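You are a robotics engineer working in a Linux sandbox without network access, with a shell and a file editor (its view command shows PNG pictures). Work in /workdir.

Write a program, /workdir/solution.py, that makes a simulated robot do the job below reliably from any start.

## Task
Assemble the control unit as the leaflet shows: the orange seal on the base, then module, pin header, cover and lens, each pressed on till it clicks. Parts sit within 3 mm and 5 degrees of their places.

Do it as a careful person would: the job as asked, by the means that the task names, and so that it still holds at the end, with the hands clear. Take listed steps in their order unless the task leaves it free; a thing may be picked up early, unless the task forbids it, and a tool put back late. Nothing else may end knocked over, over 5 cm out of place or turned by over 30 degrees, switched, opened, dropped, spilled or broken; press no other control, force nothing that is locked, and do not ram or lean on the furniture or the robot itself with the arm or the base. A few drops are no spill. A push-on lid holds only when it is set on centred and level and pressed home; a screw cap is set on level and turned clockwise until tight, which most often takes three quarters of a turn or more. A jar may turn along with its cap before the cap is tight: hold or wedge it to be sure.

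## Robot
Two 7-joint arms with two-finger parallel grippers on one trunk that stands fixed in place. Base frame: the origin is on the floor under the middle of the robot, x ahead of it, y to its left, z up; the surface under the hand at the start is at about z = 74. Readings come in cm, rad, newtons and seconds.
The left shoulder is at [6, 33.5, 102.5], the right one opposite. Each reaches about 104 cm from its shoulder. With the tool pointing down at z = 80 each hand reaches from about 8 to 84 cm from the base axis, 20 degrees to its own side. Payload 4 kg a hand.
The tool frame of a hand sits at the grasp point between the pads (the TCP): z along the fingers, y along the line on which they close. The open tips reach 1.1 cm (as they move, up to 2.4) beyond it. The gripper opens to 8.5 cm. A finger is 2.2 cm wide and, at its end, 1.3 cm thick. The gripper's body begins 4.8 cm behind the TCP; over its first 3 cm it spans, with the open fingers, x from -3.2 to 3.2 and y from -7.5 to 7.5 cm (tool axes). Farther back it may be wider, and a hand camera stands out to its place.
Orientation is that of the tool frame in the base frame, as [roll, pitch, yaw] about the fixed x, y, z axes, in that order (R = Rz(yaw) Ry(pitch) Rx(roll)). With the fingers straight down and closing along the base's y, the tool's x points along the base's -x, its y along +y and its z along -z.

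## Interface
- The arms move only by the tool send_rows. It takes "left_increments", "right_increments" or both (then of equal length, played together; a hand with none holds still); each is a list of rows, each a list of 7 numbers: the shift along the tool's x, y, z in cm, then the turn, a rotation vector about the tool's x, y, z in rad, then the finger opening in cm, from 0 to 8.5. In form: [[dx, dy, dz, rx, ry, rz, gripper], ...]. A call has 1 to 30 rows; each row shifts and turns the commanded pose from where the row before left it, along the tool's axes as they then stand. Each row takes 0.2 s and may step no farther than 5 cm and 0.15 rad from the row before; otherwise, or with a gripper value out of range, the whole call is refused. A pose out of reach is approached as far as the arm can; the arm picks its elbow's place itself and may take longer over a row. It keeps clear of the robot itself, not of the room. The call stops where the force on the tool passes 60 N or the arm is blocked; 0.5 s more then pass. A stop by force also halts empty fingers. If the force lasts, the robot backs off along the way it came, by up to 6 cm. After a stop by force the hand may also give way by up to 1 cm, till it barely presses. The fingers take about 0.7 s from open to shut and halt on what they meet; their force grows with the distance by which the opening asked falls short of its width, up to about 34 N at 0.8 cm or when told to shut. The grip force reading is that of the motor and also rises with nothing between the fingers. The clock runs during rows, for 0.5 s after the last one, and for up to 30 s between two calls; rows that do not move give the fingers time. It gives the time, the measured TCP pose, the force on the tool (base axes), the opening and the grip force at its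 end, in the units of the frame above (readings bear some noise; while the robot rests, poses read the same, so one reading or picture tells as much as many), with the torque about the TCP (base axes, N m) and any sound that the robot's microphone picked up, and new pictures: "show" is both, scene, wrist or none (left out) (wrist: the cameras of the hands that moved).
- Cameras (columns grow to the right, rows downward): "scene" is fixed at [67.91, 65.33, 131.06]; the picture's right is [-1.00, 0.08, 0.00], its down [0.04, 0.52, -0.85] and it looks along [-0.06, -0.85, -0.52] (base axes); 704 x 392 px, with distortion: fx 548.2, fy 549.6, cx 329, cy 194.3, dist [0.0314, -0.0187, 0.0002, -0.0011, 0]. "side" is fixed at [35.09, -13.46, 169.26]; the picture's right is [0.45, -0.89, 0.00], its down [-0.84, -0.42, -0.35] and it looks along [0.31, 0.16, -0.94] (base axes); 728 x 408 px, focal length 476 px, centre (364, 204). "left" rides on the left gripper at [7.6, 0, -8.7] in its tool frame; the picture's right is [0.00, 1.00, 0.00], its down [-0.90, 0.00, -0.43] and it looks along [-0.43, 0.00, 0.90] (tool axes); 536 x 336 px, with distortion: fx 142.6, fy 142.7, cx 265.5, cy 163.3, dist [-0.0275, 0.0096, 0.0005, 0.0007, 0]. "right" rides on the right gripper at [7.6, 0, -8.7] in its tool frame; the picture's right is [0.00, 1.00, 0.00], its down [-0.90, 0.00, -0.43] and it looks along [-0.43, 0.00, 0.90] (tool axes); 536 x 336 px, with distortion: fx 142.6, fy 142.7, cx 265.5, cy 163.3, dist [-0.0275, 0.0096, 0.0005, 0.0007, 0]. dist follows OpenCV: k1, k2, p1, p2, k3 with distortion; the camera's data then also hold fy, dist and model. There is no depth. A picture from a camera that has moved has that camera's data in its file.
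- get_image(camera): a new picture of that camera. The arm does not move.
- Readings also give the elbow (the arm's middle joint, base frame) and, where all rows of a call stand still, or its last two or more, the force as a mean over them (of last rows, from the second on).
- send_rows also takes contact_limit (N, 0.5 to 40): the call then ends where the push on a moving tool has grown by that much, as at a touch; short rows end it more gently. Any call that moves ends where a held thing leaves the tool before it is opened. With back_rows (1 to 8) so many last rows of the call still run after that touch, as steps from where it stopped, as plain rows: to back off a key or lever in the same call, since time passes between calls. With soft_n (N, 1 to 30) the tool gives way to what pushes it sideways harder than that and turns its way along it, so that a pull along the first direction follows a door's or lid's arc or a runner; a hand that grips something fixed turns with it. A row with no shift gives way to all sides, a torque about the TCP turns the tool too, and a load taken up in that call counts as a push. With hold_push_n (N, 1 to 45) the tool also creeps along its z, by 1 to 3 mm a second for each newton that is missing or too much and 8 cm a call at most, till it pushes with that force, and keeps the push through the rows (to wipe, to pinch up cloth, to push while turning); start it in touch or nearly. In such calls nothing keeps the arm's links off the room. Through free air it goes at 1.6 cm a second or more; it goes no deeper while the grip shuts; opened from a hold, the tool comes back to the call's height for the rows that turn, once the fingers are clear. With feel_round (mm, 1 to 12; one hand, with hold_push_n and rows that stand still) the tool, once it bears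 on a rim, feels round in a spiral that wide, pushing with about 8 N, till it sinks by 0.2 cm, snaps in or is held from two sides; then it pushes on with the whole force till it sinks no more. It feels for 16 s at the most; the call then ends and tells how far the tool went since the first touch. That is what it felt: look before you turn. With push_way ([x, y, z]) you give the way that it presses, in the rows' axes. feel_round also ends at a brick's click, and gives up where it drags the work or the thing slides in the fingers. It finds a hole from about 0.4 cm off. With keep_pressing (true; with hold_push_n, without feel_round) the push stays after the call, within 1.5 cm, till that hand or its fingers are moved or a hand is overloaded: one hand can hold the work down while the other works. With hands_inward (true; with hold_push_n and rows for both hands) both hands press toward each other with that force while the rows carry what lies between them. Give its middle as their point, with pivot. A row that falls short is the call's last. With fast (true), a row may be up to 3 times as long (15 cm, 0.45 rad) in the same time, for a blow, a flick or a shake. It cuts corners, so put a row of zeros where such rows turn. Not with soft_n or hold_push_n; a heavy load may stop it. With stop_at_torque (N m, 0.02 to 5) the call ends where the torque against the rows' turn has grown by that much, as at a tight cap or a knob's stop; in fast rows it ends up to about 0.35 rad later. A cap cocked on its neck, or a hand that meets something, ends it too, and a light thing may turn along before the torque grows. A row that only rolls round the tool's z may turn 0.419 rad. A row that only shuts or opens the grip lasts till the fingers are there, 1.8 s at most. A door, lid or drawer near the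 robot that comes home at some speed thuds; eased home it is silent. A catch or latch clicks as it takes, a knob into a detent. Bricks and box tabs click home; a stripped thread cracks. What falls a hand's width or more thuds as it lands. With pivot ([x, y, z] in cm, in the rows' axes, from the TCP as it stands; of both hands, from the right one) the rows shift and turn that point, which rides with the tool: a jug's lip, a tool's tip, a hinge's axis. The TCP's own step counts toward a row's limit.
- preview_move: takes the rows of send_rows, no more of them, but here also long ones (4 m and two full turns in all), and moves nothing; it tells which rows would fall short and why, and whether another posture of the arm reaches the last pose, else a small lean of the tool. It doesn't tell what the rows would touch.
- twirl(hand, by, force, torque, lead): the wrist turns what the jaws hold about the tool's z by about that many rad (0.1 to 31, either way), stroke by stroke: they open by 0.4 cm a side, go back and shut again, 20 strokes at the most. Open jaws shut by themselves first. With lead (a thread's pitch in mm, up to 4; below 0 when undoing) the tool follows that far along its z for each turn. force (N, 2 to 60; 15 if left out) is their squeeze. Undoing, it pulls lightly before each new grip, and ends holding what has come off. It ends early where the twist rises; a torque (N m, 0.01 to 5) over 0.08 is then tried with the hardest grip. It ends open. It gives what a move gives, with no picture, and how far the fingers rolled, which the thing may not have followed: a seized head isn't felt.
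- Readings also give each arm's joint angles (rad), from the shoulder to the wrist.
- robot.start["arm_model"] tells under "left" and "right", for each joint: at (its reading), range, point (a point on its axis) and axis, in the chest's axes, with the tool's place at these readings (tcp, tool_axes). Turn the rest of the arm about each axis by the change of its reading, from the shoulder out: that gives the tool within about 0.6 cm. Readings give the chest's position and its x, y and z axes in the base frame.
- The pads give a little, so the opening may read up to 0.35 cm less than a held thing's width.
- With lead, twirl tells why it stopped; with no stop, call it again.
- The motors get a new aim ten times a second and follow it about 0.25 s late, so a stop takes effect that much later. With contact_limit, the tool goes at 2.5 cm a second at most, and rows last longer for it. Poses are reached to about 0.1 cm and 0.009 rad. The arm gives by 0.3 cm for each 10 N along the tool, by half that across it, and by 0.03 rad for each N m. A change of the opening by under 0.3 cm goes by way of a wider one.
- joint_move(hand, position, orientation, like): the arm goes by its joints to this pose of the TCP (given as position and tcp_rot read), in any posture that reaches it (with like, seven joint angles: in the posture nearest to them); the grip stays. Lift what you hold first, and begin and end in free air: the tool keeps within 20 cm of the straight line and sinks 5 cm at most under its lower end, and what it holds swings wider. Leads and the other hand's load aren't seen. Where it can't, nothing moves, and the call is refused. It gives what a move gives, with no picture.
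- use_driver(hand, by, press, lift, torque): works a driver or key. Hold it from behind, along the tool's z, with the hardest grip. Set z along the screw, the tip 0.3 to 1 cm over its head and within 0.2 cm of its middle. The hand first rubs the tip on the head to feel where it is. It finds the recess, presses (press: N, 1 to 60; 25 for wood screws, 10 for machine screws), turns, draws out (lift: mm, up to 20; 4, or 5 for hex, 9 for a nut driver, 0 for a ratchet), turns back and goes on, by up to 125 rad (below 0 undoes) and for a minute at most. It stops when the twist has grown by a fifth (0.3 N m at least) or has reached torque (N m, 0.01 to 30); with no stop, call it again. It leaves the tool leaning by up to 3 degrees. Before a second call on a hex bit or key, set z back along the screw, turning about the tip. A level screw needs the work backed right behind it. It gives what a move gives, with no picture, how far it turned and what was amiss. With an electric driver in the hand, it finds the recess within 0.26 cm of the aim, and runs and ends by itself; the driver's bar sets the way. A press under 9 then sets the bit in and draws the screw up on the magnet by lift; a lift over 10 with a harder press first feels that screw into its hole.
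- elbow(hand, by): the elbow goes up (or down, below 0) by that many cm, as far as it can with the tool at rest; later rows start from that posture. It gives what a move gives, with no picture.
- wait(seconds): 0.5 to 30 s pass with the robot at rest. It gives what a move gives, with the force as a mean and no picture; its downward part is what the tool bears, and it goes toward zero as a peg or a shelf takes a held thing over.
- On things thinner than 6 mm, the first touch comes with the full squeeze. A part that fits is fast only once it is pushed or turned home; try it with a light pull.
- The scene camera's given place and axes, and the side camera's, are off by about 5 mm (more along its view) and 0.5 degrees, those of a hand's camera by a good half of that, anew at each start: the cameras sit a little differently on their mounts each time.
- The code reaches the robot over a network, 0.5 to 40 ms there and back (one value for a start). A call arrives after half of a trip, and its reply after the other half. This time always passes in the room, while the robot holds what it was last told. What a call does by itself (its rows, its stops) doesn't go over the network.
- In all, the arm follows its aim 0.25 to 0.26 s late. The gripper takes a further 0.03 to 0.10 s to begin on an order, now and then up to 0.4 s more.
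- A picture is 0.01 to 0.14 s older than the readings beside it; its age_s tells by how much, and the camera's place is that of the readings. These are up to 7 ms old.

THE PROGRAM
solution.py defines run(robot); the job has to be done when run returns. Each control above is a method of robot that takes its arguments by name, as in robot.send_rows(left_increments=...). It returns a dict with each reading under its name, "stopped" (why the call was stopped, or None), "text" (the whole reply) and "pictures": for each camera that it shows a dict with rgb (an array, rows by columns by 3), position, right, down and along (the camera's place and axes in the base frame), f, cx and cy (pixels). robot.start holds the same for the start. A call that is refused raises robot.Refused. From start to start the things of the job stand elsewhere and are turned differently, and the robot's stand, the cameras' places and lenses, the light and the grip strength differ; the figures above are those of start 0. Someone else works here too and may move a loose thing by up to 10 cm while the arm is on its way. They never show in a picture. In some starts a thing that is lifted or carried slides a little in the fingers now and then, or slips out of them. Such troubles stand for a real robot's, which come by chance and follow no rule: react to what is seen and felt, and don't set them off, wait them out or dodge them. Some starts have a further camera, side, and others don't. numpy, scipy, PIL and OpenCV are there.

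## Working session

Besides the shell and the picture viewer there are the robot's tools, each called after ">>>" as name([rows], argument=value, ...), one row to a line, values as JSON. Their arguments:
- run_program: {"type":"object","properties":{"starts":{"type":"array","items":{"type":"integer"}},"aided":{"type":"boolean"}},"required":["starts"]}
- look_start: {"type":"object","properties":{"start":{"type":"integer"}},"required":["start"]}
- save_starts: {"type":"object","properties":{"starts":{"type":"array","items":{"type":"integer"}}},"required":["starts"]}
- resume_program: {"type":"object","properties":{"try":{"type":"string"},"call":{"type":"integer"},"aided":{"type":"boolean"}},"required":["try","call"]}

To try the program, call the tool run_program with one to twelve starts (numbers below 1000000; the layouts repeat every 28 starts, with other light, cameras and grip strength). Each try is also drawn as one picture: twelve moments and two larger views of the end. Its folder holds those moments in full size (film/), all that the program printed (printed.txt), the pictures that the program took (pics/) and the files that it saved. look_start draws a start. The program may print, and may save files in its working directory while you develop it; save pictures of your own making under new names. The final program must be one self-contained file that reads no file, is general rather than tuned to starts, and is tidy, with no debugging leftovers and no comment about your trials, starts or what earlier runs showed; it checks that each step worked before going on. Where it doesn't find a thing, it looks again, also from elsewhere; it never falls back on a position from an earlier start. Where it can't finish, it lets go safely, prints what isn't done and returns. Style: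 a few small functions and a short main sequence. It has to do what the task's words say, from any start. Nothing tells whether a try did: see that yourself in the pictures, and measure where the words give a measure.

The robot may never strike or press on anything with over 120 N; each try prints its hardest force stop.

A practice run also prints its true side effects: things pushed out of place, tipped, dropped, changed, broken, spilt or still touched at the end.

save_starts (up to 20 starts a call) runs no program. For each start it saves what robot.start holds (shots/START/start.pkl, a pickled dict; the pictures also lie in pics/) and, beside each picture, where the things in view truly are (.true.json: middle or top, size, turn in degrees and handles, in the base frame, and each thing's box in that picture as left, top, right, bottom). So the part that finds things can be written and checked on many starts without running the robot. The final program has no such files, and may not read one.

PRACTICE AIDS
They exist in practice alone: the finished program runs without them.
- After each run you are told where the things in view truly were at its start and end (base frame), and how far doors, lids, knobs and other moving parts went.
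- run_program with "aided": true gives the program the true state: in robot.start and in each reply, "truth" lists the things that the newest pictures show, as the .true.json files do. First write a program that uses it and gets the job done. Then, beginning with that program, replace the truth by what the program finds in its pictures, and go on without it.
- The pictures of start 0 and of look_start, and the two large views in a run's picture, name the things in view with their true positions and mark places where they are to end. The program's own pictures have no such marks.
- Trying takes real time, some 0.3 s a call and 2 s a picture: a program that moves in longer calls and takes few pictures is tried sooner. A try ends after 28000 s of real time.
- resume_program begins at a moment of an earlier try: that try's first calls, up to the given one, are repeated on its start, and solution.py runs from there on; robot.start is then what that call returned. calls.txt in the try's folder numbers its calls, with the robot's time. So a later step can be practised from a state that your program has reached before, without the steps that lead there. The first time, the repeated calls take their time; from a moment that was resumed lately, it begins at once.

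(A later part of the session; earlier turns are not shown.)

>>> run_program(starts=[7012,7013,7014,7015,7016,7017,7018,7019,7020,7021,7022,7023])

```text
start 7012: the program ran to its end; ended at 496 s after 347 calls; force stops 0; side effects: none; picture: runs/055_start7012/film.png
truly, at the start (base frame, cm): housing base middle [65.7, -7.7, 74.7], turned 5.0 degrees; frame seal middle [62.3, -17.2, 74.2], turned -157.0 degrees; driver module middle [72.1, 12.1, 75.4], turned 32.0 degrees; pin header middle [76.2, 0.1, 75.8], turned -173.0 degrees; housing cover middle [51.0, -2.3, 75.5], turned -140.0 degrees; signal lens middle [62.7, -34.9, 74.8], turned -161.0 degrees; seal rest middle [56.5, 8.0, 74.5], turned -90.0 degrees; lens stand middle [69.5, -29.0, 74.6], turned -90.0 degrees; header stand middle [68.9, 12.3, 74.6], turned -109.0 degrees
truly, at the end (base frame, cm): housing base middle [65.4, -7.4, 74.7], turned 5.0 degrees; frame seal middle [65.4, -7.4, 74.7], turned -175.0 degrees; driver module middle [64.2, -7.6, 76.0], turned 6.0 degrees; pin header middle [68.1, -7.2, 76.8], turned -175.0 degrees; housing cover middle [65.4, -7.4, 76.4], turned 5.0 degrees; signal lens middle [63.9, -7.6, 78.2], turned -162.0 degrees; lens stand middle [69.5, -29.0, 74.6], turned -90.0 degrees
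The control unit is assembled.

start 7013: the program ran to its end; ended at 467 s after 320 calls; force stops 0; side effects: none; picture: runs/055_start7013/film.png
truly, at the start (base frame, cm): housing base middle [57.6, -7.2, 74.7], turned 12.0 degrees; frame seal middle [52.7, -21.2, 74.2], turned 76.0 degrees; driver module middle [70.3, 23.1, 74.8], turned -179.0 degrees; pin header middle [70.0, 1.6, 74.7], turned 93.0 degrees; housing cover middle [60.5, -34.7, 75.5], turned -140.0 degrees; signal lens middle [50.8, 5.8, 74.8], turned -143.0 degrees; seal rest middle [51.5, 13.0, 74.5], turned -90.0 degrees; header stand middle [68.3, 11.2, 74.6], turned -84.0 degrees; lens stand middle [64.5, -24.0, 74.6], turned -90.0 degrees
truly, at the end (base frame, cm): housing base middle [57.7, -7.3, 74.7], turned 11.0 degrees; frame seal middle [57.8, -7.3, 74.7], turned 11.0 degrees; driver module middle [56.5, -7.5, 76.0], turned 11.0 degrees; pin header middle [60.4, -6.8, 76.8], turned -169.0 degrees; housing cover middle [57.7, -7.3, 76.4], turned 11.0 degrees; signal lens middle [56.3, -7.6, 78.2], turned -133.0 degrees; lens stand middle [64.5, -24.0, 74.6], turned -90.0 degrees
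The control unit is assembled.

start 7014: the program ran to its end; ended at 487 s after 326 calls; force stops 0; side effects: none; picture: runs/055_start7014/film.png
truly, at the start (base frame, cm): housing base middle [63.0, -12.4, 74.7], turned 151.0 degrees; frame seal middle [60.5, 22.9, 74.2], turned -171.0 degrees; driver module middle [74.3, -13.9, 74.8], turned -116.0 degrees; pin header middle [48.4, -0.1, 75.8], turned -25.0 degrees; housing cover middle [58.1, -32.2, 75.5], turned -143.0 degrees; signal lens middle [57.5, -25.1, 74.8], turned 19.0 degrees; seal rest middle [56.5, 13.0, 74.5], turned -90.0 degrees; header stand middle [68.5, 14.0, 74.6], turned -90.0 degrees; lens stand middle [69.5, -24.0, 74.6], turned -90.0 degrees
truly, at the end (base frame, cm): housing base middle [62.7, -12.1, 74.7], turned 151.0 degrees; frame seal middle [62.7, -12.2, 74.7], turned 151.0 degrees; driver module middle [63.8, -12.7, 76.0], turned 151.0 degrees; pin header middle [60.4, -10.8, 76.8], turned -29.0 degrees; housing cover middle [62.7, -12.1, 76.4], turned 151.0 degrees; signal lens middle [64.0, -12.9, 78.2], turned 170.0 degrees
The control unit is assembled.

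start 7015: the program ran to its end; ended at 476 s after 321 calls; force stops 0; side effects: none; picture: runs/055_start7015/film.png
truly, at the start (base frame, cm): housing base middle [57.3, -5.2, 74.7], turned 135.0 degrees; frame seal middle [48.6, 18.2, 74.2], turned -151.0 degrees; driver module middle [69.7, 19.8, 75.3], turned -13.0 degrees; pin header middle [60.2, 30.6, 75.8], turned -127.0 degrees; housing cover middle [60.5, 10.9, 75.5], turned -123.0 degrees; signal lens middle [57.3, -15.2, 74.8], turned 164.0 degrees; seal rest middle [56.5, 23.0, 74.5], turned -90.0 degrees; lens stand middle [69.5, -14.0, 74.6], turned -90.0 degrees; header stand middle [72.7, 19.3, 74.6], turned -95.0 degrees
truly, at the end (base frame, cm): housing base middle [57.5, -4.9, 74.7], turned 134.0 degrees; frame seal middle [57.5, -4.9, 74.7], turned 135.0 degrees; driver module middle [58.4, -5.7, 76.0], turned 135.0 degrees; pin header middle [55.6, -2.9, 76.8], turned 135.0 degrees; housing cover middle [57.5, -4.9, 76.4], turned 134.0 degrees; signal lens middle [58.6, -5.9, 78.2], turned -60.0 degrees; seal rest middle [56.5, 23.0, 74.5], turned -90.0 degrees; brass stem middle [68.5, -85.5, 77.3], turned -90.0 degrees
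The control unit is assembled.

start 7016: the program ran to its end; ended at 466 s after 316 calls; force stops 0; side effects: none; picture: runs/055_start7016/film.png
truly, at the start (base frame, cm): housing base middle [60.6, -2.6, 74.7], turned -179.0 degrees; frame seal middle [78.2, -7.2, 74.2], turned -34.0 degrees; driver module middle [53.9, 7.5, 74.8], turned 68.0 degrees; pin header middle [77.7, -17.8, 75.8], turned -86.0 degrees; housing cover middle [62.7, -12.8, 75.5], turned 162.0 degrees; signal lens middle [70.8, 0.8, 74.8], turned 112.0 degrees; seal rest middle [61.5, 13.0, 74.5], turned -90.0 degrees; lens stand middle [74.5, -24.0, 74.6], turned -90.0 degrees
truly, at the end (base frame, cm): housing base middle [60.3, -2.5, 74.7], turned -180.0 degrees; frame seal middle [60.3, -2.4, 74.7], turned 0.0 degrees; driver module middle [61.5, -2.5, 76.0], turned -179.0 degrees; pin header middle [57.6, -2.5, 76.8], turned 0.0 degrees; housing cover middle [60.3, -2.5, 76.4], turned -179.0 degrees; signal lens middle [61.8, -2.4, 78.2], turned -4.0 degrees
The control unit is assembled.

start 7017: the program ran to its end; ended at 706 s after 480 calls; force stops 0; side effects: none; picture: runs/055_start7017/film.png
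truly, at the start (base frame, cm): housing base middle [59.2, -11.7, 74.7], turned 46.0 degrees; frame seal middle [61.3, 35.3, 74.2], turned 45.0 degrees; driver module middle [74.7, 2.6, 74.8], turned -130.0 degrees; pin header middle [75.4, 19.0, 75.8], turned 118.0 degrees; housing cover middle [59.3, 2.1, 75.5], turned -69.0 degrees; signal lens middle [44.4, 2.0, 74.8], turned 62.0 degrees; seal rest middle [56.5, 23.0, 74.5], turned -90.0 degrees; header stand middle [68.5, 24.0, 74.6], turned -90.0 degrees; lens stand middle [69.5, -14.0, 74.6], turned -90.0 degrees
truly, at the end (base frame, cm): housing base middle [59.3, -11.6, 74.7], turned 47.0 degrees; frame seal middle [59.4, -11.6, 74.7], turned 47.0 degrees; driver module middle [58.5, -12.5, 76.0], turned 46.0 degrees; pin header middle [61.2, -9.7, 76.8], turned 47.0 degrees; housing cover middle [59.3, -11.6, 76.4], turned 47.0 degrees; signal lens middle [58.3, -12.7, 78.2], turned 108.0 degrees; seal rest middle [56.5, 23.0, 74.5], turned -90.0 degrees; brass stem middle [68.5, -85.5, 77.3], turned -90.0 degrees; header stand middle [68.5, 24.0, 74.6], turned -90.0 degrees
Trying again: the seal has slipped out of the fingers.
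The control unit is assembled.

start 7018: the program ran to its end; ended at 678 s after 432 calls; force stops 0; side effects: none; picture: runs/055_start7018/film.png
truly, at the start (base frame, cm): housing base middle [70.1, 2.5, 74.7], turned 1.0 degrees; frame seal middle [54.5, 6.8, 74.2], turned 84.0 degrees; driver module middle [61.5, 35.4, 74.8], turned 70.0 degrees; pin header middle [54.7, 38.2, 75.8], turned 0.0 degrees; housing cover middle [57.1, -6.8, 75.5], turned 142.0 degrees; signal lens middle [66.5, -19.9, 74.8], turned 163.0 degrees; seal rest middle [61.5, 23.0, 74.5], turned -90.0 degrees; lens stand middle [74.5, -14.0, 74.6], turned -90.0 degrees; header stand middle [73.5, 24.0, 74.6], turned -90.0 degrees
truly, at the end (base frame, cm): housing base middle [70.2, 2.7, 74.7], turned 2.0 degrees; frame seal middle [70.2, 2.7, 74.7], turned -178.0 degrees; driver module middle [69.0, 2.6, 76.0], turned 2.0 degrees; pin header middle [72.9, 2.8, 76.8], turned 2.0 degrees; housing cover middle [70.2, 2.7, 76.4], turned 2.0 degrees; signal lens middle [68.7, 2.6, 78.2], turned -161.0 degrees; seal rest middle [61.5, 23.0, 74.5], turned -90.0 degrees
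Trying again: the module has slipped out of the fingers.
Trying again: the header has slipped out of the fingers.
The control unit is assembled.

start 7019: the program ran to its end; ended at 538 s after 366 calls; force stops 0; side effects: none; picture: runs/055_start7019/film.png
truly, at the start (base frame, cm): housing base middle [66.2, 0.8, 74.7], turned 90.0 degrees; frame seal middle [61.0, 27.6, 75.0], turned -107.0 degrees; driver module middle [72.8, 25.1, 75.7], turned -105.0 degrees; pin header middle [72.1, 4.8, 75.8], turned -172.0 degrees; housing cover middle [55.0, 12.1, 75.5], turned -81.0 degrees; signal lens middle [75.4, 1.5, 74.8], turned -115.0 degrees; seal rest middle [61.5, 23.0, 74.5], turned -90.0 degrees; header stand middle [73.4, 24.0, 74.6], turned -87.0 degrees; lens stand middle [74.5, -14.0, 74.6], turned -90.0 degrees
truly, at the end (base frame, cm): housing base middle [66.5, 0.4, 74.7], turned 92.0 degrees; frame seal middle [66.5, 0.3, 74.7], turned -88.0 degrees; driver module middle [66.6, -0.8, 76.0], turned 91.0 degrees; pin header middle [66.4, 3.1, 76.8], turned 93.0 degrees; housing cover middle [66.5, 0.4, 76.4], turned 92.0 degrees; signal lens middle [66.6, -1.1, 78.2], turned -145.0 degrees; seal rest middle [61.5, 23.0, 74.5], turned -90.0 degrees
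The control unit is assembled.

start 7020: the program ran to its end; ended at 543 s after 370 calls; force stops 0; side effects: none; picture: runs/055_start7020/film.png
truly, at the start (base frame, cm): housing base middle [61.6, -2.6, 74.7], turned 168.0 degrees; frame seal middle [48.6, -4.7, 74.2], turned -104.0 degrees; driver module middle [76.8, -7.1, 74.8], turned -76.0 degrees; pin header middle [54.7, 5.9, 75.8], turned 141.0 degrees; housing cover middle [60.7, -15.0, 75.5], turned -39.0 degrees; signal lens middle [58.9, -29.0, 74.8], turned -116.0 degrees; seal rest middle [56.5, 13.0, 74.5], turned -90.0 degrees; lens stand middle [69.5, -24.0, 74.6], turned -90.0 degrees; header stand middle [68.5, 14.0, 74.6], turned -90.0 degrees
truly, at the end (base frame, cm): housing base middle [61.3, -2.8, 74.7], turned 167.0 degrees; frame seal middle [61.4, -2.8, 74.7], turned -12.0 degrees; driver module middle [62.5, -3.0, 76.0], turned 168.0 degrees; pin header middle [58.7, -2.2, 76.8], turned 168.0 degrees; housing cover middle [61.3, -2.8, 76.4], turned 168.0 degrees; signal lens middle [62.8, -3.1, 78.2], turned 33.0 degrees
Trying again: the cover has slipped out of the fingers.
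The control unit is assembled.

start 7021: the program ran to its end; ended at 939 s after 588 calls; force stops 0; side effects: none; picture: runs/055_start7021/film.png
truly, at the start (base frame, cm): housing base middle [53.3, -9.3, 74.7], turned -107.0 degrees; frame seal middle [58.8, 5.5, 74.2], turned 145.0 degrees; driver module middle [78.4, -4.0, 74.8], turned -114.0 degrees; pin header middle [67.8, 30.3, 75.8], turned -161.0 degrees; housing cover middle [66.3, -15.6, 75.5], turned -100.0 degrees; signal lens middle [70.0, 2.2, 74.8], turned 82.0 degrees; seal rest middle [61.5, 18.0, 74.5], turned -90.0 degrees; header stand middle [73.5, 19.0, 74.6], turned -90.0 degrees
truly, at the end (base frame, cm): housing base middle [53.3, -9.2, 74.7], turned -107.0 degrees; frame seal middle [53.4, -9.2, 74.7], turned 73.0 degrees; driver module middle [53.7, -8.1, 76.0], turned -108.0 degrees; pin header middle [52.5, -11.8, 76.8], turned 72.0 degrees; housing cover middle [53.3, -9.2, 76.4], turned -108.0 degrees; signal lens middle [53.8, -7.8, 78.2], turned 139.0 degrees
Trying again: the module has slipped out of the fingers.
Trying again: the module has slipped out of the fingers.
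The control unit is assembled.

start 7022: the program ran to its end; ended at 453 s after 296 calls; force stops 0; side effects: none; picture: runs/055_start7022/film.png
truly, at the start (base frame, cm): housing base middle [63.5, 1.8, 74.7], turned 176.0 degrees; frame seal middle [62.5, 21.0, 74.7], turned 117.0 degrees; driver module middle [73.3, -11.5, 74.8], turned -74.0 degrees; pin header middle [78.6, 32.3, 75.8], turned 179.0 degrees; housing cover middle [67.4, -22.1, 75.5], turned 162.0 degrees; signal lens middle [68.4, -4.5, 74.8], turned 42.0 degrees; seal rest middle [64.3, 14.2, 74.5], turned -71.0 degrees
truly, at the end (base frame, cm): housing base middle [63.5, 1.5, 74.7], turned 176.0 degrees; frame seal middle [63.5, 1.5, 74.7], turned 175.0 degrees; driver module middle [64.7, 1.4, 76.0], turned 176.0 degrees; pin header middle [60.8, 1.7, 76.8], turned 176.0 degrees; housing cover middle [63.5, 1.5, 76.4], turned 176.0 degrees; signal lens middle [65.0, 1.3, 78.2], turned 142.0 degrees
The control unit is assembled.

start 7023: the program ran to its end; ended at 583 s after 357 calls; force stops 0; side effects: none; picture: runs/055_start7023/film.png
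truly, at the start (base frame, cm): housing base middle [66.9, -15.5, 74.7], turned 80.0 degrees; frame seal middle [77.8, 36.2, 74.2], turned -172.0 degrees; driver module middle [58.5, 11.4, 74.8], turned -178.0 degrees; pin header middle [82.8, -0.2, 75.8], turned -152.0 degrees; housing cover middle [61.7, 2.6, 75.5], turned 32.0 degrees; signal lens middle [75.4, -22.5, 74.8], turned 12.0 degrees; seal rest middle [66.5, 23.0, 74.5], turned -90.0 degrees; header stand middle [78.5, 24.0, 74.6], turned -90.0 degrees
truly, at the end (base frame, cm): housing base middle [66.9, -16.0, 74.7], turned 80.0 degrees; frame seal middle [66.9, -16.0, 74.7], turned 81.0 degrees; driver module middle [66.7, -17.2, 76.0], turned 80.0 degrees; pin header middle [67.3, -13.4, 76.8], turned -99.0 degrees; housing cover middle [66.9, -16.0, 76.4], turned 80.0 degrees; signal lens middle [66.6, -17.5, 78.2], turned -43.0 degrees; seal rest middle [66.5, 23.0, 74.5], turned -90.0 degrees
The control unit is assembled.
```

>>> run_program(starts=[7024,7025,7026,7027,7028,7029,7030,7031,7032,7033,7034,7035])

```text
start 7024: the program ran to its end; ended at 515 s after 339 calls; force stops 0; side effects: none; picture: runs/056_start7024/film.png
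truly, at the start (base frame, cm): housing base middle [61.6, -21.9, 74.7], turned -86.0 degrees; frame seal middle [54.2, 2.2, 74.2], turned -43.0 degrees; driver module middle [47.7, 23.7, 75.2], turned 134.0 degrees; pin header middle [66.1, 15.9, 76.4], turned -87.0 degrees; housing cover middle [67.8, -0.9, 75.5], turned 33.0 degrees; seal rest middle [52.4, 25.3, 74.5], turned -121.0 degrees; header stand middle [68.3, 14.8, 74.6], turned -121.0 degrees; lens stand middle [69.5, -14.0, 74.6], turned -90.0 degrees
truly, at the end (base frame, cm): housing base middle [61.9, -22.5, 74.7], turned -86.0 degrees; frame seal middle [61.9, -22.5, 74.7], turned 94.0 degrees; driver module middle [61.8, -21.3, 76.0], turned -86.0 degrees; pin header middle [62.1, -25.2, 76.8], turned -86.0 degrees; housing cover middle [61.9, -22.5, 76.4], turned -86.0 degrees; seal rest middle [52.4, 25.3, 74.5], turned -120.0 degrees; brass stem middle [68.5, -85.5, 77.3], turned -90.0 degrees
The control unit is assembled.

start 7025: the program ran to its end; ended at 992 s after 591 calls; force stops 0; side effects: none; picture: runs/056_start7025/film.png
truly, at the start (base frame, cm): housing base middle [56.1, -8.8, 74.7], turned -84.0 degrees; frame seal middle [65.9, 11.5, 74.2], turned 87.0 degrees; driver module middle [62.6, 35.5, 74.8], turned -158.0 degrees; pin header middle [58.3, 5.7, 75.8], turned -64.0 degrees; housing cover middle [63.8, -23.5, 75.5], turned 96.0 degrees; signal lens middle [74.6, 8.4, 74.8], turned -176.0 degrees; seal rest middle [61.5, 23.0, 74.5], turned -90.0 degrees; header stand middle [73.5, 24.0, 74.6], turned -90.0 degrees; lens stand middle [74.5, -14.0, 74.6], turned -90.0 degrees
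truly, at the end (base frame, cm): housing base middle [56.0, -8.6, 74.7], turned -84.0 degrees; frame seal middle [56.1, -8.6, 74.7], turned -84.0 degrees; driver module middle [55.9, -7.4, 76.0], turned -84.0 degrees; pin header middle [56.3, -11.3, 76.8], turned 97.0 degrees; housing cover middle [56.0, -8.6, 76.4], turned -84.0 degrees; signal lens middle [55.9, -7.1, 78.2], turned 23.0 degrees; seal rest middle [61.5, 23.0, 74.5], turned -90.0 degrees
Trying again: the seal has slipped out of the fingers.
Trying again: the module has slipped out of the fingers.
The control unit is assembled.

start 7026: the program ran to its end; ended at 628 s after 404 calls; force stops 0; side effects: none; picture: runs/056_start7026/film.png
truly, at the start (base frame, cm): housing base middle [73.5, -13.8, 74.7], turned 33.0 degrees; frame seal middle [65.8, 31.2, 74.2], turned 139.0 degrees; driver module middle [56.3, 1.4, 74.8], turned -131.0 degrees; pin header middle [82.0, 5.7, 75.8], turned 143.0 degrees; housing cover middle [64.0, -32.7, 75.5], turned -94.0 degrees; seal rest middle [61.5, 13.0, 74.5], turned -90.0 degrees; lens stand middle [74.5, -24.0, 74.6], turned -90.0 degrees; header stand middle [73.5, 14.0, 74.6], turned -90.0 degrees
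truly, at the end (base frame, cm): housing base middle [73.1, -14.5, 74.7], turned 33.0 degrees; frame seal middle [73.2, -14.5, 74.7], turned -147.0 degrees; driver module middle [72.1, -15.2, 76.0], turned 33.0 degrees; pin header middle [75.4, -13.1, 76.8], turned 33.0 degrees; housing cover middle [73.1, -14.5, 76.4], turned 33.0 degrees; signal lens middle [71.9, -15.3, 78.2], turned -141.0 degrees
The control unit is assembled.

start 7027: the program ran to its end; ended at 482 s after 320 calls; force stops 0; side effects: none; picture: runs/056_start7027/film.png
truly, at the start (base frame, cm): housing base middle [47.0, -24.6, 74.7], turned 177.0 degrees; frame seal middle [48.0, 12.0, 75.0], turned 77.0 degrees; driver module middle [71.0, 22.4, 74.8], turned 53.0 degrees; pin header middle [60.6, -15.7, 75.8], turned 46.0 degrees; housing cover middle [44.8, -11.9, 75.5], turned 147.0 degrees; signal lens middle [66.6, -2.5, 74.8], turned 168.0 degrees; seal rest middle [51.5, 13.0, 74.5], turned -90.0 degrees; header stand middle [63.5, 14.0, 74.6], turned -90.0 degrees; lens stand middle [64.5, -24.0, 74.6], turned -90.0 degrees
truly, at the end (base frame, cm): housing base middle [47.2, -24.9, 74.7], turned 177.0 degrees; frame seal middle [47.2, -24.9, 74.7], turned -3.0 degrees; driver module middle [48.4, -25.0, 76.0], turned 177.0 degrees; pin header middle [44.5, -24.8, 76.8], turned -3.0 degrees; housing cover middle [47.2, -24.9, 76.4], turned 177.0 degrees; signal lens middle [48.7, -25.0, 78.2], turned 106.0 degrees; lens stand middle [64.5, -24.0, 74.6], turned -90.0 degrees
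The control unit is assembled.

start 7028: the program ran to its end; ended at 499 s after 324 calls; force stops 0; side effects: none; picture: runs/056_start7028/film.png
truly, at the start (base frame, cm): housing base middle [56.0, -11.0, 74.7], turned -93.0 degrees; frame seal middle [50.5, 2.8, 74.2], turned 130.0 degrees; driver module middle [65.2, 2.8, 74.8], turned 156.0 degrees; pin header middle [60.0, 15.6, 76.8], turned 126.0 degrees; housing cover middle [71.9, -7.7, 75.5], turned 113.0 degrees; signal lens middle [49.1, -7.5, 74.8], turned -137.0 degrees; seal rest middle [56.5, 13.0, 74.5], turned -90.0 degrees; header stand middle [68.5, 14.0, 74.6], turned -90.0 degrees; lens stand middle [69.5, -24.0, 74.6], turned -90.0 degrees
truly, at the end (base frame, cm): housing base middle [55.6, -11.0, 74.7], turned -94.0 degrees; frame seal middle [55.6, -11.0, 74.7], turned 86.0 degrees; driver module middle [55.6, -9.8, 76.0], turned -94.0 degrees; pin header middle [55.4, -13.7, 76.8], turned -94.0 degrees; housing cover middle [55.6, -11.0, 76.4], turned -93.0 degrees; signal lens middle [55.6, -9.5, 78.2], turned 116.0 degrees
The control unit is assembled.

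start 7029: the program ran to its end; ended at 451 s after 312 calls; force stops 0; side effects: none; picture: runs/056_start7029/film.png
truly, at the start (base frame, cm): housing base middle [56.8, -9.0, 74.7], turned -112.0 degrees; frame seal middle [59.3, 22.5, 74.9], turned -87.0 degrees; driver module middle [63.3, 4.7, 74.8], turned -54.0 degrees; pin header middle [73.2, 2.5, 75.8], turned -35.0 degrees; housing cover middle [48.2, 7.1, 75.5], turned -139.0 degrees; signal lens middle [68.4, -5.3, 74.8], turned 40.0 degrees; seal rest middle [55.7, 24.7, 74.5], turned -96.0 degrees; header stand middle [68.5, 24.0, 74.6], turned -90.0 degrees; lens stand middle [69.5, -14.0, 74.6], turned -90.0 degrees
truly, at the end (base frame, cm): housing base middle [56.6, -9.3, 74.7], turned -112.0 degrees; frame seal middle [56.6, -9.3, 74.7], turned -112.0 degrees; driver module middle [57.1, -8.2, 76.0], turned -112.0 degrees; pin header middle [55.6, -11.8, 76.8], turned -112.0 degrees; housing cover middle [56.6, -9.3, 76.4], turned -112.0 degrees; signal lens middle [57.2, -7.9, 78.2], turned -14.0 degrees; seal rest middle [55.7, 24.7, 74.5], turned -96.0 degrees; header stand middle [68.5, 24.0, 74.6], turned -90.0 degrees
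The control unit is assembled.

start 7030: the program ran to its end; ended at 612 s after 414 calls; force stops 0; side effects: none; picture: runs/056_start7030/film.png
truly, at the start (base frame, cm): housing base middle [48.8, 6.2, 74.7], turned 42.0 degrees; frame seal middle [67.8, 26.2, 74.5], turned 86.0 degrees; driver module middle [65.3, 16.2, 75.0], turned -89.0 degrees; pin header middle [53.9, -9.1, 75.8], turned -119.0 degrees; housing cover middle [67.6, -30.9, 75.5], turned 52.0 degrees; signal lens middle [66.3, -12.0, 74.8], turned -106.0 degrees; lens stand middle [64.5, -19.0, 74.6], turned -90.0 degrees; seal rest middle [51.5, 18.0, 74.5], turned -90.0 degrees; header stand middle [62.1, 24.3, 74.6], turned -81.0 degrees; control unit leaflet middle [86.6, -11.4, 87.3], turned -95.0 degrees
truly, at the end (base frame, cm): housing base middle [49.0, 6.1, 74.7], turned 42.0 degrees; frame seal middle [49.0, 6.1, 74.7], turned 41.0 degrees; driver module middle [48.1, 5.3, 76.0], turned 41.0 degrees; pin header middle [51.0, 7.9, 76.8], turned -138.0 degrees; housing cover middle [49.0, 6.1, 76.4], turned 42.0 degrees; signal lens middle [47.9, 5.1, 78.2], turned -81.0 degrees; header stand middle [62.1, 24.3, 74.6], turned -81.0 degrees; seal rest middle [51.5, 18.0, 74.5], turned -90.0 degrees; brass stem middle [63.5, -90.5, 77.3], turned -90.0 degrees
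The control unit is assembled.

start 7031: the program ran to its end; ended at 500 s after 327 calls; force stops 0; side effects: none; picture: runs/056_start7031/film.png
truly, at the start (base frame, cm): housing base middle [45.8, -23.9, 74.7], turned 1.0 degrees; frame seal middle [49.8, 25.7, 74.2], turned 60.0 degrees; driver module middle [49.0, 2.2, 74.8], turned -27.0 degrees; pin header middle [50.4, -4.5, 75.8], turned -6.0 degrees; housing cover middle [57.8, -11.4, 75.5], turned 158.0 degrees; signal lens middle [69.7, -25.7, 74.8], turned 97.0 degrees; seal rest middle [51.5, 13.0, 74.5], turned -90.0 degrees; header stand middle [63.5, 14.0, 74.6], turned -90.0 degrees; lens stand middle [64.5, -24.0, 74.6], turned -90.0 degrees
truly, at the end (base frame, cm): housing base middle [45.5, -23.9, 74.7], turned 1.0 degrees; frame seal middle [45.5, -23.9, 74.7], turned 2.0 degrees; driver module middle [44.3, -23.9, 76.0], turned 1.0 degrees; pin header middle [48.2, -23.8, 76.8], turned 2.0 degrees; housing cover middle [45.5, -23.9, 76.4], turned 1.0 degrees; signal lens middle [44.0, -23.9, 78.2], turned 79.0 degrees; lens stand middle [64.5, -24.0, 74.6], turned -90.0 degrees
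Trying again: the seal has slipped out of the fingers.
The control unit is assembled.

start 7032: the program ran to its end; ended at 525 s after 365 calls; force stops 0; side effects: none; picture: runs/056_start7032/film.png
truly, at the start (base frame, cm): housing base middle [71.0, -6.4, 74.7], turned -118.0 degrees; frame seal middle [57.7, 26.0, 74.2], turned -121.0 degrees; driver module middle [72.2, 5.0, 75.3], turned -10.0 degrees; pin header middle [58.2, -1.5, 75.8], turned 111.0 degrees; housing cover middle [54.5, -28.5, 75.5], turned -47.0 degrees; signal lens middle [57.8, -17.1, 74.8], turned -1.0 degrees; seal rest middle [56.5, 8.0, 74.5], turned -90.0 degrees; lens stand middle [69.5, -29.0, 74.6], turned -90.0 degrees; header stand middle [68.5, 9.0, 74.6], turned -90.0 degrees
truly, at the end (base frame, cm): housing base middle [71.2, -6.2, 74.7], turned -119.0 degrees; frame seal middle [71.2, -6.3, 74.7], turned -118.0 degrees; driver module middle [71.8, -5.1, 76.0], turned -118.0 degrees; pin header middle [69.9, -8.6, 76.8], turned 62.0 degrees; housing cover middle [71.2, -6.2, 76.4], turned -118.0 degrees; signal lens middle [71.9, -4.9, 78.2], turned 21.0 degrees; lens stand middle [69.5, -29.0, 74.6], turned -90.0 degrees
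The control unit is assembled.

start 7033: the program ran to its end; ended at 622 s after 412 calls; force stops 0; side effects: none; picture: runs/056_start7033/film.png
truly, at the start (base frame, cm): housing base middle [49.5, -6.7, 74.7], turned -93.0 degrees; frame seal middle [65.2, 20.4, 74.9], turned 131.0 degrees; driver module middle [64.3, -0.2, 74.8], turned 85.0 degrees; pin header middle [73.3, -5.2, 75.8], turned 83.0 degrees; housing cover middle [55.4, -29.9, 75.5], turned -94.0 degrees; signal lens middle [59.7, -1.7, 74.8], turned 159.0 degrees; seal rest middle [56.5, 18.0, 74.5], turned -90.0 degrees; lens stand middle [69.5, -19.0, 74.6], turned -90.0 degrees; header stand middle [71.0, 16.5, 74.6], turned -81.0 degrees
truly, at the end (base frame, cm): housing base middle [50.2, -6.3, 74.7], turned -92.0 degrees; frame seal middle [50.1, -6.4, 74.7], turned 88.0 degrees; driver module middle [50.2, -5.1, 76.0], turned -92.0 degrees; pin header middle [50.1, -9.0, 76.8], turned -93.0 degrees; housing cover middle [50.2, -6.3, 76.4], turned -93.0 degrees; signal lens middle [50.3, -4.8, 78.2], turned 52.0 degrees; seal rest middle [56.5, 18.0, 74.5], turned -90.0 degrees
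Trying again: the fingers missed the seal.
The control unit is assembled.

start 7034: the program ran to its end; ended at 479 s after 323 calls; force stops 0; side effects: none; picture: runs/056_start7034/film.png
truly, at the start (base frame, cm): housing base middle [57.9, -5.2, 74.7], turned 177.0 degrees; frame seal middle [58.7, 23.6, 74.2], turned 163.0 degrees; driver module middle [49.3, 11.3, 74.8], turned 91.0 degrees; pin header middle [67.7, -13.2, 75.8], turned -87.0 degrees; housing cover middle [75.3, -4.2, 75.5], turned -133.0 degrees; signal lens middle [54.0, -16.3, 74.8], turned -62.0 degrees; seal rest middle [56.5, 13.0, 74.5], turned -90.0 degrees; lens stand middle [69.5, -24.0, 74.6], turned -90.0 degrees; header stand middle [68.5, 14.0, 74.6], turned -90.0 degrees
truly, at the end (base frame, cm): housing base middle [58.0, -4.8, 74.7], turned 178.0 degrees; frame seal middle [58.0, -4.8, 74.7], turned -2.0 degrees; driver module middle [59.2, -4.8, 76.0], turned 178.0 degrees; pin header middle [55.3, -4.7, 76.8], turned -2.0 degrees; housing cover middle [58.0, -4.8, 76.4], turned 178.0 degrees; signal lens middle [59.5, -4.8, 78.2], turned 122.0 degrees
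The control unit is assembled.

start 7035: the program ran to its end; ended at 535 s after 355 calls; force stops 0; side effects: none; picture: runs/056_start7035/film.png
truly, at the start (base frame, cm): housing base middle [54.6, 8.3, 74.7], turned -11.0 degrees; frame seal middle [69.1, 2.8, 74.2], turned -127.0 degrees; driver module middle [49.3, 18.9, 74.8], turned -135.0 degrees; pin header middle [61.4, -6.9, 75.8], turned 123.0 degrees; housing cover middle [51.4, -18.8, 75.5], turned 37.0 degrees; signal lens middle [59.6, -1.1, 74.8], turned 87.0 degrees; lens stand middle [69.5, -19.0, 74.6], turned -90.0 degrees; seal rest middle [56.5, 18.0, 74.5], turned -90.0 degrees; header stand middle [68.5, 19.0, 74.6], turned -90.0 degrees; control unit leaflet middle [88.9, 6.2, 87.3], turned -87.0 degrees
truly, at the end (base frame, cm): housing base middle [54.3, 8.5, 74.7], turned -10.0 degrees; frame seal middle [54.3, 8.5, 74.7], turned 170.0 degrees; driver module middle [53.1, 8.7, 76.0], turned -10.0 degrees; pin header middle [56.9, 8.0, 76.8], turned 170.0 degrees; housing cover middle [54.3, 8.5, 76.4], turned -11.0 degrees; signal lens middle [52.8, 8.7, 78.2], turned 64.0 degrees; seal rest middle [56.5, 18.0, 74.5], turned -90.0 degrees
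The control unit is assembled.
```

View /workdir/runs/056_start7024/film.png

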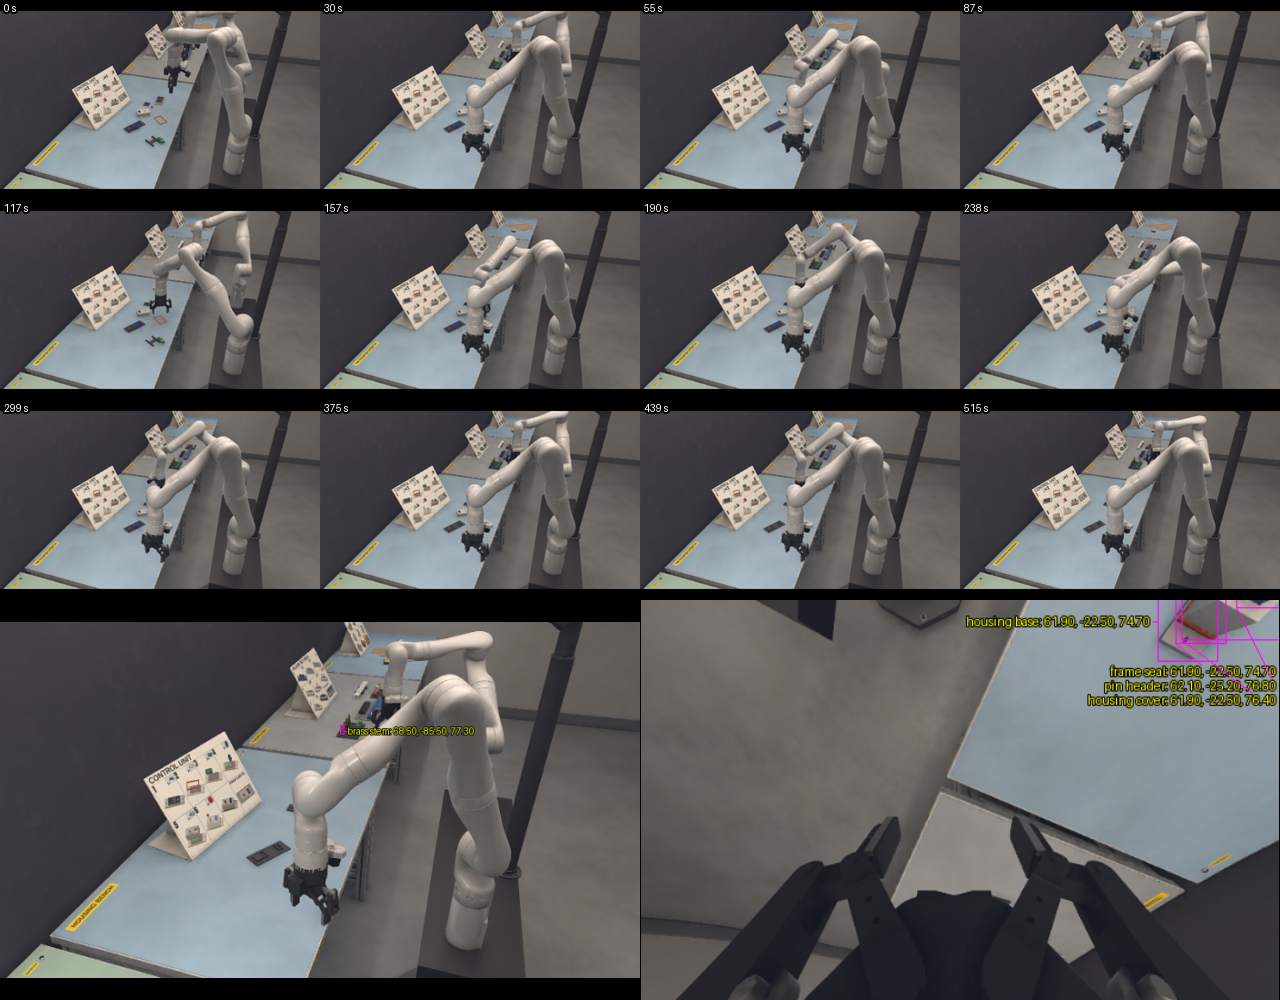

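```bash
cd /workdir && ls runs/056_start7024/film; ls runs/056_start7024/pics | grep png | tail -6
```

```text
00_0s.png
01_30s.png
02_55s.png
03_87s.png
04_117s.png
05_157s.png
06_190s.png
07_238s.png
08_299s.png
09_375s.png
10_439s.png
11_515s.png
293_right.png
324_right.png
327_right.png
330_right.png
335_right.png
360_right.png
```

>>> run_program(starts=[7036,7037,7038,7039,7040,7041,7042,7043,7044,7045,7046,7047])

```text
start 7036: the program ran to its end; ended at 477 s after 317 calls; force stops 0; side effects: none; picture: runs/057_start7036/film.png
truly, at the start (base frame, cm): housing base middle [58.6, -24.5, 74.7], turned 10.0 degrees; frame seal middle [60.3, 13.6, 75.1], turned -36.0 degrees; driver module middle [61.3, 28.8, 74.8], turned -139.0 degrees; pin header middle [60.9, -7.8, 75.8], turned -112.0 degrees; housing cover middle [67.5, -5.4, 75.5], turned -99.0 degrees; signal lens middle [74.2, -3.9, 74.8], turned 152.0 degrees; seal rest middle [56.6, 14.5, 74.5], turned -92.0 degrees; header stand middle [73.5, 14.0, 74.6], turned -90.0 degrees; lens stand middle [74.5, -24.0, 74.6], turned -90.0 degrees
truly, at the end (base frame, cm): housing base middle [58.3, -25.0, 74.7], turned 11.0 degrees; frame seal middle [58.3, -25.0, 74.7], turned 11.0 degrees; driver module middle [57.2, -25.3, 76.0], turned 10.0 degrees; pin header middle [61.0, -24.5, 76.8], turned -169.0 degrees; housing cover middle [58.3, -25.0, 76.4], turned 11.0 degrees; signal lens middle [56.9, -25.3, 78.2], turned -1.0 degrees
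The control unit is assembled.

start 7037: the program ran to its end; ended at 658 s after 409 calls; force stops 0; side effects: none; picture: runs/057_start7037/film.png
truly, at the start (base frame, cm): housing base middle [52.9, 10.5, 74.7], turned -59.0 degrees; frame seal middle [53.1, 24.8, 74.2], turned -81.0 degrees; driver module middle [64.6, 7.3, 74.8], turned 107.0 degrees; pin header middle [73.0, 40.8, 75.8], turned 112.0 degrees; housing cover middle [77.9, 1.8, 75.5], turned 17.0 degrees; signal lens middle [56.7, -3.8, 74.8], turned -3.0 degrees; seal rest middle [61.5, 28.0, 74.5], turned -90.0 degrees; lens stand middle [74.5, -9.0, 74.6], turned -90.0 degrees; header stand middle [73.5, 29.0, 74.6], turned -90.0 degrees
truly, at the end (base frame, cm): housing base middle [53.2, 10.6, 74.7], turned -59.0 degrees; frame seal middle [53.1, 10.7, 74.7], turned -59.0 degrees; driver module middle [52.6, 11.6, 76.0], turned -59.0 degrees; pin header middle [54.6, 8.3, 76.8], turned 122.0 degrees; housing cover middle [53.2, 10.6, 76.4], turned -59.0 degrees; signal lens middle [52.4, 11.9, 78.2], turned -68.0 degrees; seal rest middle [61.5, 28.0, 74.5], turned -90.0 degrees; brass stem middle [73.5, -80.5, 77.3], turned -90.0 degrees; header stand middle [73.5, 29.0, 74.6], turned -90.0 degrees
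The control unit is assembled.

start 7038: the program ran to its end; ended at 446 s after 308 calls; force stops 0; side effects: none; picture: runs/057_start7038/film.png
truly, at the start (base frame, cm): housing base middle [66.5, -1.0, 74.7], turned 166.0 degrees; frame seal middle [53.0, -8.9, 74.2], turned -48.0 degrees; driver module middle [61.7, 28.5, 74.8], turned -174.0 degrees; pin header middle [58.9, 21.3, 75.8], turned 171.0 degrees; housing cover middle [55.8, -24.2, 75.5], turned 168.0 degrees; signal lens middle [61.8, -35.7, 74.8], turned 137.0 degrees; seal rest middle [56.5, 13.0, 74.5], turned -90.0 degrees; header stand middle [68.5, 14.0, 74.6], turned -90.0 degrees; lens stand middle [69.5, -24.0, 74.6], turned -90.0 degrees
truly, at the end (base frame, cm): housing base middle [66.5, -0.9, 74.7], turned 166.0 degrees; frame seal middle [66.5, -1.0, 74.7], turned -14.0 degrees; driver module middle [67.7, -1.2, 76.0], turned 167.0 degrees; pin header middle [63.9, -0.3, 76.8], turned -14.0 degrees; housing cover middle [66.5, -0.9, 76.4], turned 166.0 degrees; signal lens middle [68.0, -1.3, 78.2], turned -62.0 degrees
The control unit is assembled.

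start 7039: the program ran to its end; ended at 2910 s after 1810 calls; force stops 0; side effects: none; picture: runs/057_start7039/film.png
truly, at the start (base frame, cm): housing base middle [61.0, 3.6, 74.7], turned -174.0 degrees; frame seal middle [47.7, 7.1, 74.2], turned 118.0 degrees; driver module middle [46.8, 29.6, 74.8], turned -44.0 degrees; pin header middle [69.2, 39.5, 75.8], turned -53.0 degrees; housing cover middle [59.3, -7.0, 75.5], turned 95.0 degrees; signal lens middle [64.1, 15.5, 74.8], turned -63.0 degrees; seal rest middle [56.5, 28.0, 74.5], turned -90.0 degrees; lens stand middle [69.5, -9.0, 74.6], turned -90.0 degrees; header stand middle [68.5, 29.0, 74.6], turned -90.0 degrees
truly, at the end (base frame, cm): housing base middle [61.8, 4.7, 74.7], turned -171.0 degrees; frame seal middle [61.8, 4.7, 74.7], turned 9.0 degrees; driver module middle [63.0, 4.9, 76.0], turned -171.0 degrees; pin header middle [59.1, 4.3, 76.8], turned 9.0 degrees; housing cover middle [61.8, 4.7, 76.4], turned -171.0 degrees; signal lens middle [63.3, 5.0, 78.2], turned 119.0 degrees; seal rest middle [56.5, 28.0, 74.5], turned -90.0 degrees; brass stem middle [68.5, -80.5, 77.3], turned -90.0 degrees; header stand middle [68.5, 29.0, 74.6], turned -90.0 degrees; brass stem middle [68.5, -85.5, 77.3], turned -90.0 degrees; stem stand middle [65.5, -88.0, 74.9], turned -90.0 degrees
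Trying again: something is in the way to the lens.
Trying again: the lens has slipped out of the fingers.
Trying again: the lens has slipped out of the fingers.
Trying again: something is in the way to the lens.
Trying again: the lens has slipped out of the fingers.
Trying again: the lens has slipped out of the fingers.
Trying again: something is in the way to the lens.
Trying again: something is in the way to the lens.
Trying again: something is in the way to the lens.
Trying again: something is in the way to the lens.
Trying again: the lens has slipped out of the fingers.
The control unit is assembled.

start 7040: the program ran to its end; ended at 527 s after 359 calls; force stops 0; side effects: none; picture: runs/057_start7040/film.png
truly, at the start (base frame, cm): housing base middle [65.7, -7.7, 74.7], turned 5.0 degrees; frame seal middle [62.3, -17.2, 74.2], turned -157.0 degrees; driver module middle [72.1, 12.0, 75.4], turned 32.0 degrees; pin header middle [76.2, 0.1, 75.8], turned -173.0 degrees; housing cover middle [51.0, -2.4, 75.5], turned -140.0 degrees; signal lens middle [62.7, -34.9, 74.8], turned -161.0 degrees; seal rest middle [56.5, 8.0, 74.5], turned -90.0 degrees; header stand middle [68.9, 12.3, 74.6], turned -109.0 degrees; lens stand middle [69.5, -29.0, 74.6], turned -90.0 degrees
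truly, at the end (base frame, cm): housing base middle [73.8, -8.4, 74.7], turned 5.0 degrees; frame seal middle [73.9, -8.4, 74.7], turned -175.0 degrees; driver module middle [72.6, -8.5, 76.0], turned 5.0 degrees; pin header middle [76.5, -8.2, 76.8], turned -175.0 degrees; housing cover middle [73.8, -8.4, 76.4], turned 5.0 degrees; signal lens middle [72.3, -8.6, 78.2], turned -67.0 degrees; lens stand middle [69.5, -29.0, 74.6], turned -90.0 degrees
The control unit is assembled.

start 7041: the program ran to its end; ended at 544 s after 362 calls; force stops 0; side effects: none; picture: runs/057_start7041/film.png
truly, at the start (base frame, cm): housing base middle [57.6, -7.2, 74.7], turned 12.0 degrees; frame seal middle [52.7, -21.2, 74.2], turned 76.0 degrees; driver module middle [70.3, 23.1, 74.8], turned -179.0 degrees; pin header middle [70.0, 1.6, 74.7], turned 93.0 degrees; housing cover middle [60.5, -34.7, 75.5], turned -140.0 degrees; signal lens middle [50.8, 5.8, 74.8], turned -143.0 degrees; seal rest middle [51.5, 13.0, 74.5], turned -90.0 degrees; header stand middle [68.3, 11.2, 74.6], turned -84.0 degrees; lens stand middle [64.5, -24.0, 74.6], turned -90.0 degrees
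truly, at the end (base frame, cm): housing base middle [57.2, -7.2, 74.7], turned 12.0 degrees; frame seal middle [57.2, -7.2, 74.7], turned -168.0 degrees; driver module middle [56.0, -7.4, 76.0], turned 12.0 degrees; pin header middle [59.8, -6.6, 76.8], turned -168.0 degrees; housing cover middle [57.2, -7.2, 76.4], turned 12.0 degrees; signal lens middle [55.7, -7.5, 78.2], turned -142.0 degrees; lens stand middle [64.5, -24.0, 74.6], turned -90.0 degrees
Trying again: the seal has slipped out of the fingers.
The control unit is assembled.

start 7042: the program ran to its end; ended at 484 s after 331 calls; force stops 0; side effects: none; picture: runs/057_start7042/film.png
truly, at the start (base frame, cm): housing base middle [63.0, -12.4, 74.7], turned 151.0 degrees; frame seal middle [60.5, 22.9, 74.2], turned -171.0 degrees; driver module middle [74.3, -13.9, 74.8], turned -116.0 degrees; pin header middle [48.4, -0.1, 75.8], turned -25.0 degrees; housing cover middle [58.1, -32.2, 75.5], turned -143.0 degrees; signal lens middle [57.5, -25.1, 74.8], turned 19.0 degrees; seal rest middle [56.5, 13.0, 74.5], turned -90.0 degrees; header stand middle [68.5, 14.0, 74.6], turned -90.0 degrees; lens stand middle [69.5, -24.0, 74.6], turned -90.0 degrees
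truly, at the end (base frame, cm): housing base middle [62.7, -12.2, 74.7], turned 151.0 degrees; frame seal middle [62.7, -12.2, 74.7], turned 151.0 degrees; driver module middle [63.7, -12.8, 76.0], turned 151.0 degrees; pin header middle [60.3, -10.9, 76.8], turned -29.0 degrees; housing cover middle [62.7, -12.2, 76.4], turned 151.0 degrees; signal lens middle [64.0, -13.0, 78.2], turned 157.0 degrees
The control unit is assembled.

start 7043: the program ran to its end; ended at 491 s after 326 calls; force stops 0; side effects: none; picture: runs/057_start7043/film.png
truly, at the start (base frame, cm): housing base middle [57.3, -5.2, 74.7], turned 135.0 degrees; frame seal middle [48.6, 18.2, 74.2], turned -151.0 degrees; driver module middle [69.7, 19.8, 75.3], turned -13.0 degrees; pin header middle [60.2, 30.6, 75.8], turned -127.0 degrees; housing cover middle [60.5, 10.9, 75.5], turned -123.0 degrees; signal lens middle [57.3, -15.2, 74.8], turned 164.0 degrees; seal rest middle [56.5, 23.0, 74.5], turned -90.0 degrees; header stand middle [72.7, 19.4, 74.6], turned -95.0 degrees; lens stand middle [69.5, -14.0, 74.6], turned -90.0 degrees
truly, at the end (base frame, cm): housing base middle [57.1, -4.9, 74.7], turned 135.0 degrees; frame seal middle [57.1, -4.9, 74.7], turned 135.0 degrees; driver module middle [58.0, -5.7, 76.0], turned 135.0 degrees; pin header middle [55.2, -3.0, 76.8], turned 135.0 degrees; housing cover middle [57.1, -4.9, 76.4], turned 135.0 degrees; signal lens middle [58.2, -5.9, 78.2], turned -58.0 degrees; seal rest middle [56.5, 23.0, 74.5], turned -90.0 degrees; brass stem middle [68.5, -85.5, 77.3], turned -90.0 degrees
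The control unit is assembled.

start 7044: the program ran to its end; ended at 478 s after 334 calls; force stops 0; side effects: none; picture: runs/057_start7044/film.png
truly, at the start (base frame, cm): housing base middle [60.6, -2.6, 74.7], turned -179.0 degrees; frame seal middle [78.2, -7.2, 74.2], turned -34.0 degrees; driver module middle [53.9, 7.5, 74.8], turned 68.0 degrees; pin header middle [77.7, -17.8, 75.8], turned -86.0 degrees; housing cover middle [62.7, -12.8, 75.5], turned 162.0 degrees; signal lens middle [70.8, 0.8, 74.8], turned 112.0 degrees; seal rest middle [61.5, 13.0, 74.5], turned -90.0 degrees; lens stand middle [74.5, -24.0, 74.6], turned -90.0 degrees; header stand middle [73.5, 14.0, 74.6], turned -90.0 degrees
truly, at the end (base frame, cm): housing base middle [60.6, -2.6, 74.7], turned -179.0 degrees; frame seal middle [60.6, -2.5, 74.7], turned 1.0 degrees; driver module middle [61.8, -2.6, 76.0], turned -179.0 degrees; pin header middle [57.9, -2.6, 76.8], turned 1.0 degrees; housing cover middle [60.6, -2.6, 76.4], turned -179.0 degrees; signal lens middle [62.1, -2.5, 78.2], turned -22.0 degrees
The control unit is assembled.

start 7045: the program ran to its end; ended at 637 s after 427 calls; force stops 0; side effects: none; picture: runs/057_start7045/film.png
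truly, at the start (base frame, cm): housing base middle [59.2, -11.7, 74.7], turned 46.0 degrees; frame seal middle [61.4, 35.3, 74.2], turned 44.0 degrees; driver module middle [74.7, 2.6, 74.8], turned -130.0 degrees; pin header middle [75.4, 19.0, 75.8], turned 118.0 degrees; housing cover middle [59.3, 2.1, 75.5], turned -69.0 degrees; signal lens middle [44.4, 2.0, 74.8], turned 62.0 degrees; seal rest middle [56.5, 23.0, 74.5], turned -90.0 degrees; header stand middle [68.5, 24.0, 74.6], turned -90.0 degrees; lens stand middle [69.5, -14.0, 74.6], turned -90.0 degrees
truly, at the end (base frame, cm): housing base middle [59.1, -11.8, 74.7], turned 45.0 degrees; frame seal middle [59.1, -11.7, 74.7], turned 45.0 degrees; driver module middle [58.2, -12.7, 76.0], turned 45.0 degrees; pin header middle [61.0, -9.9, 76.8], turned 45.0 degrees; housing cover middle [59.1, -11.8, 76.4], turned 44.0 degrees; signal lens middle [58.0, -12.9, 78.2], turned 105.0 degrees; seal rest middle [56.5, 23.0, 74.5], turned -90.0 degrees; header stand middle [68.5, 24.0, 74.6], turned -90.0 degrees
The control unit is assembled.

start 7046: the program ran to its end; ended at 497 s after 336 calls; force stops 0; side effects: none; picture: runs/057_start7046/film.png
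truly, at the start (base frame, cm): housing base middle [70.1, 2.5, 74.7], turned 1.0 degrees; frame seal middle [54.5, 6.8, 74.2], turned 84.0 degrees; driver module middle [61.5, 35.4, 74.8], turned 70.0 degrees; pin header middle [54.7, 38.2, 75.8], turned 0.0 degrees; housing cover middle [57.1, -6.8, 75.5], turned 142.0 degrees; signal lens middle [66.5, -19.9, 74.8], turned 163.0 degrees; seal rest middle [61.5, 23.0, 74.5], turned -90.0 degrees; lens stand middle [74.5, -14.0, 74.6], turned -90.0 degrees; header stand middle [73.5, 24.0, 74.6], turned -90.0 degrees
truly, at the end (base frame, cm): housing base middle [70.2, 2.2, 74.7], turned 0.0 degrees; frame seal middle [70.2, 2.2, 74.7], turned 180.0 degrees; driver module middle [69.0, 2.2, 76.0], turned -1.0 degrees; pin header middle [72.9, 2.2, 76.8], turned 0.0 degrees; housing cover middle [70.2, 2.2, 76.4], turned 1.0 degrees; signal lens middle [68.7, 2.2, 78.2], turned -164.0 degrees; seal rest middle [61.5, 23.0, 74.5], turned -90.0 degrees
The control unit is assembled.

start 7047: the program ran to its end; ended at 470 s after 314 calls; force stops 0; side effects: none; picture: runs/057_start7047/film.png
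truly, at the start (base frame, cm): housing base middle [66.2, 0.8, 74.7], turned 90.0 degrees; frame seal middle [61.0, 27.6, 75.0], turned -107.0 degrees; driver module middle [72.8, 25.1, 75.7], turned -105.0 degrees; pin header middle [72.1, 4.8, 75.8], turned -172.0 degrees; housing cover middle [55.0, 12.1, 75.5], turned -81.0 degrees; signal lens middle [75.4, 1.5, 74.8], turned -115.0 degrees; seal rest middle [61.5, 23.0, 74.5], turned -90.0 degrees; header stand middle [73.4, 24.0, 74.6], turned -87.0 degrees
truly, at the end (base frame, cm): housing base middle [65.9, 1.0, 74.7], turned 91.0 degrees; frame seal middle [66.0, 1.0, 74.7], turned -88.0 degrees; driver module middle [65.9, -0.2, 76.0], turned 92.0 degrees; pin header middle [65.8, 3.7, 76.8], turned 91.0 degrees; housing cover middle [65.9, 1.0, 76.4], turned 91.0 degrees; signal lens middle [65.9, -0.5, 78.2], turned -175.0 degrees; seal rest middle [61.5, 23.0, 74.5], turned -90.0 degrees
The control unit is assembled.
```

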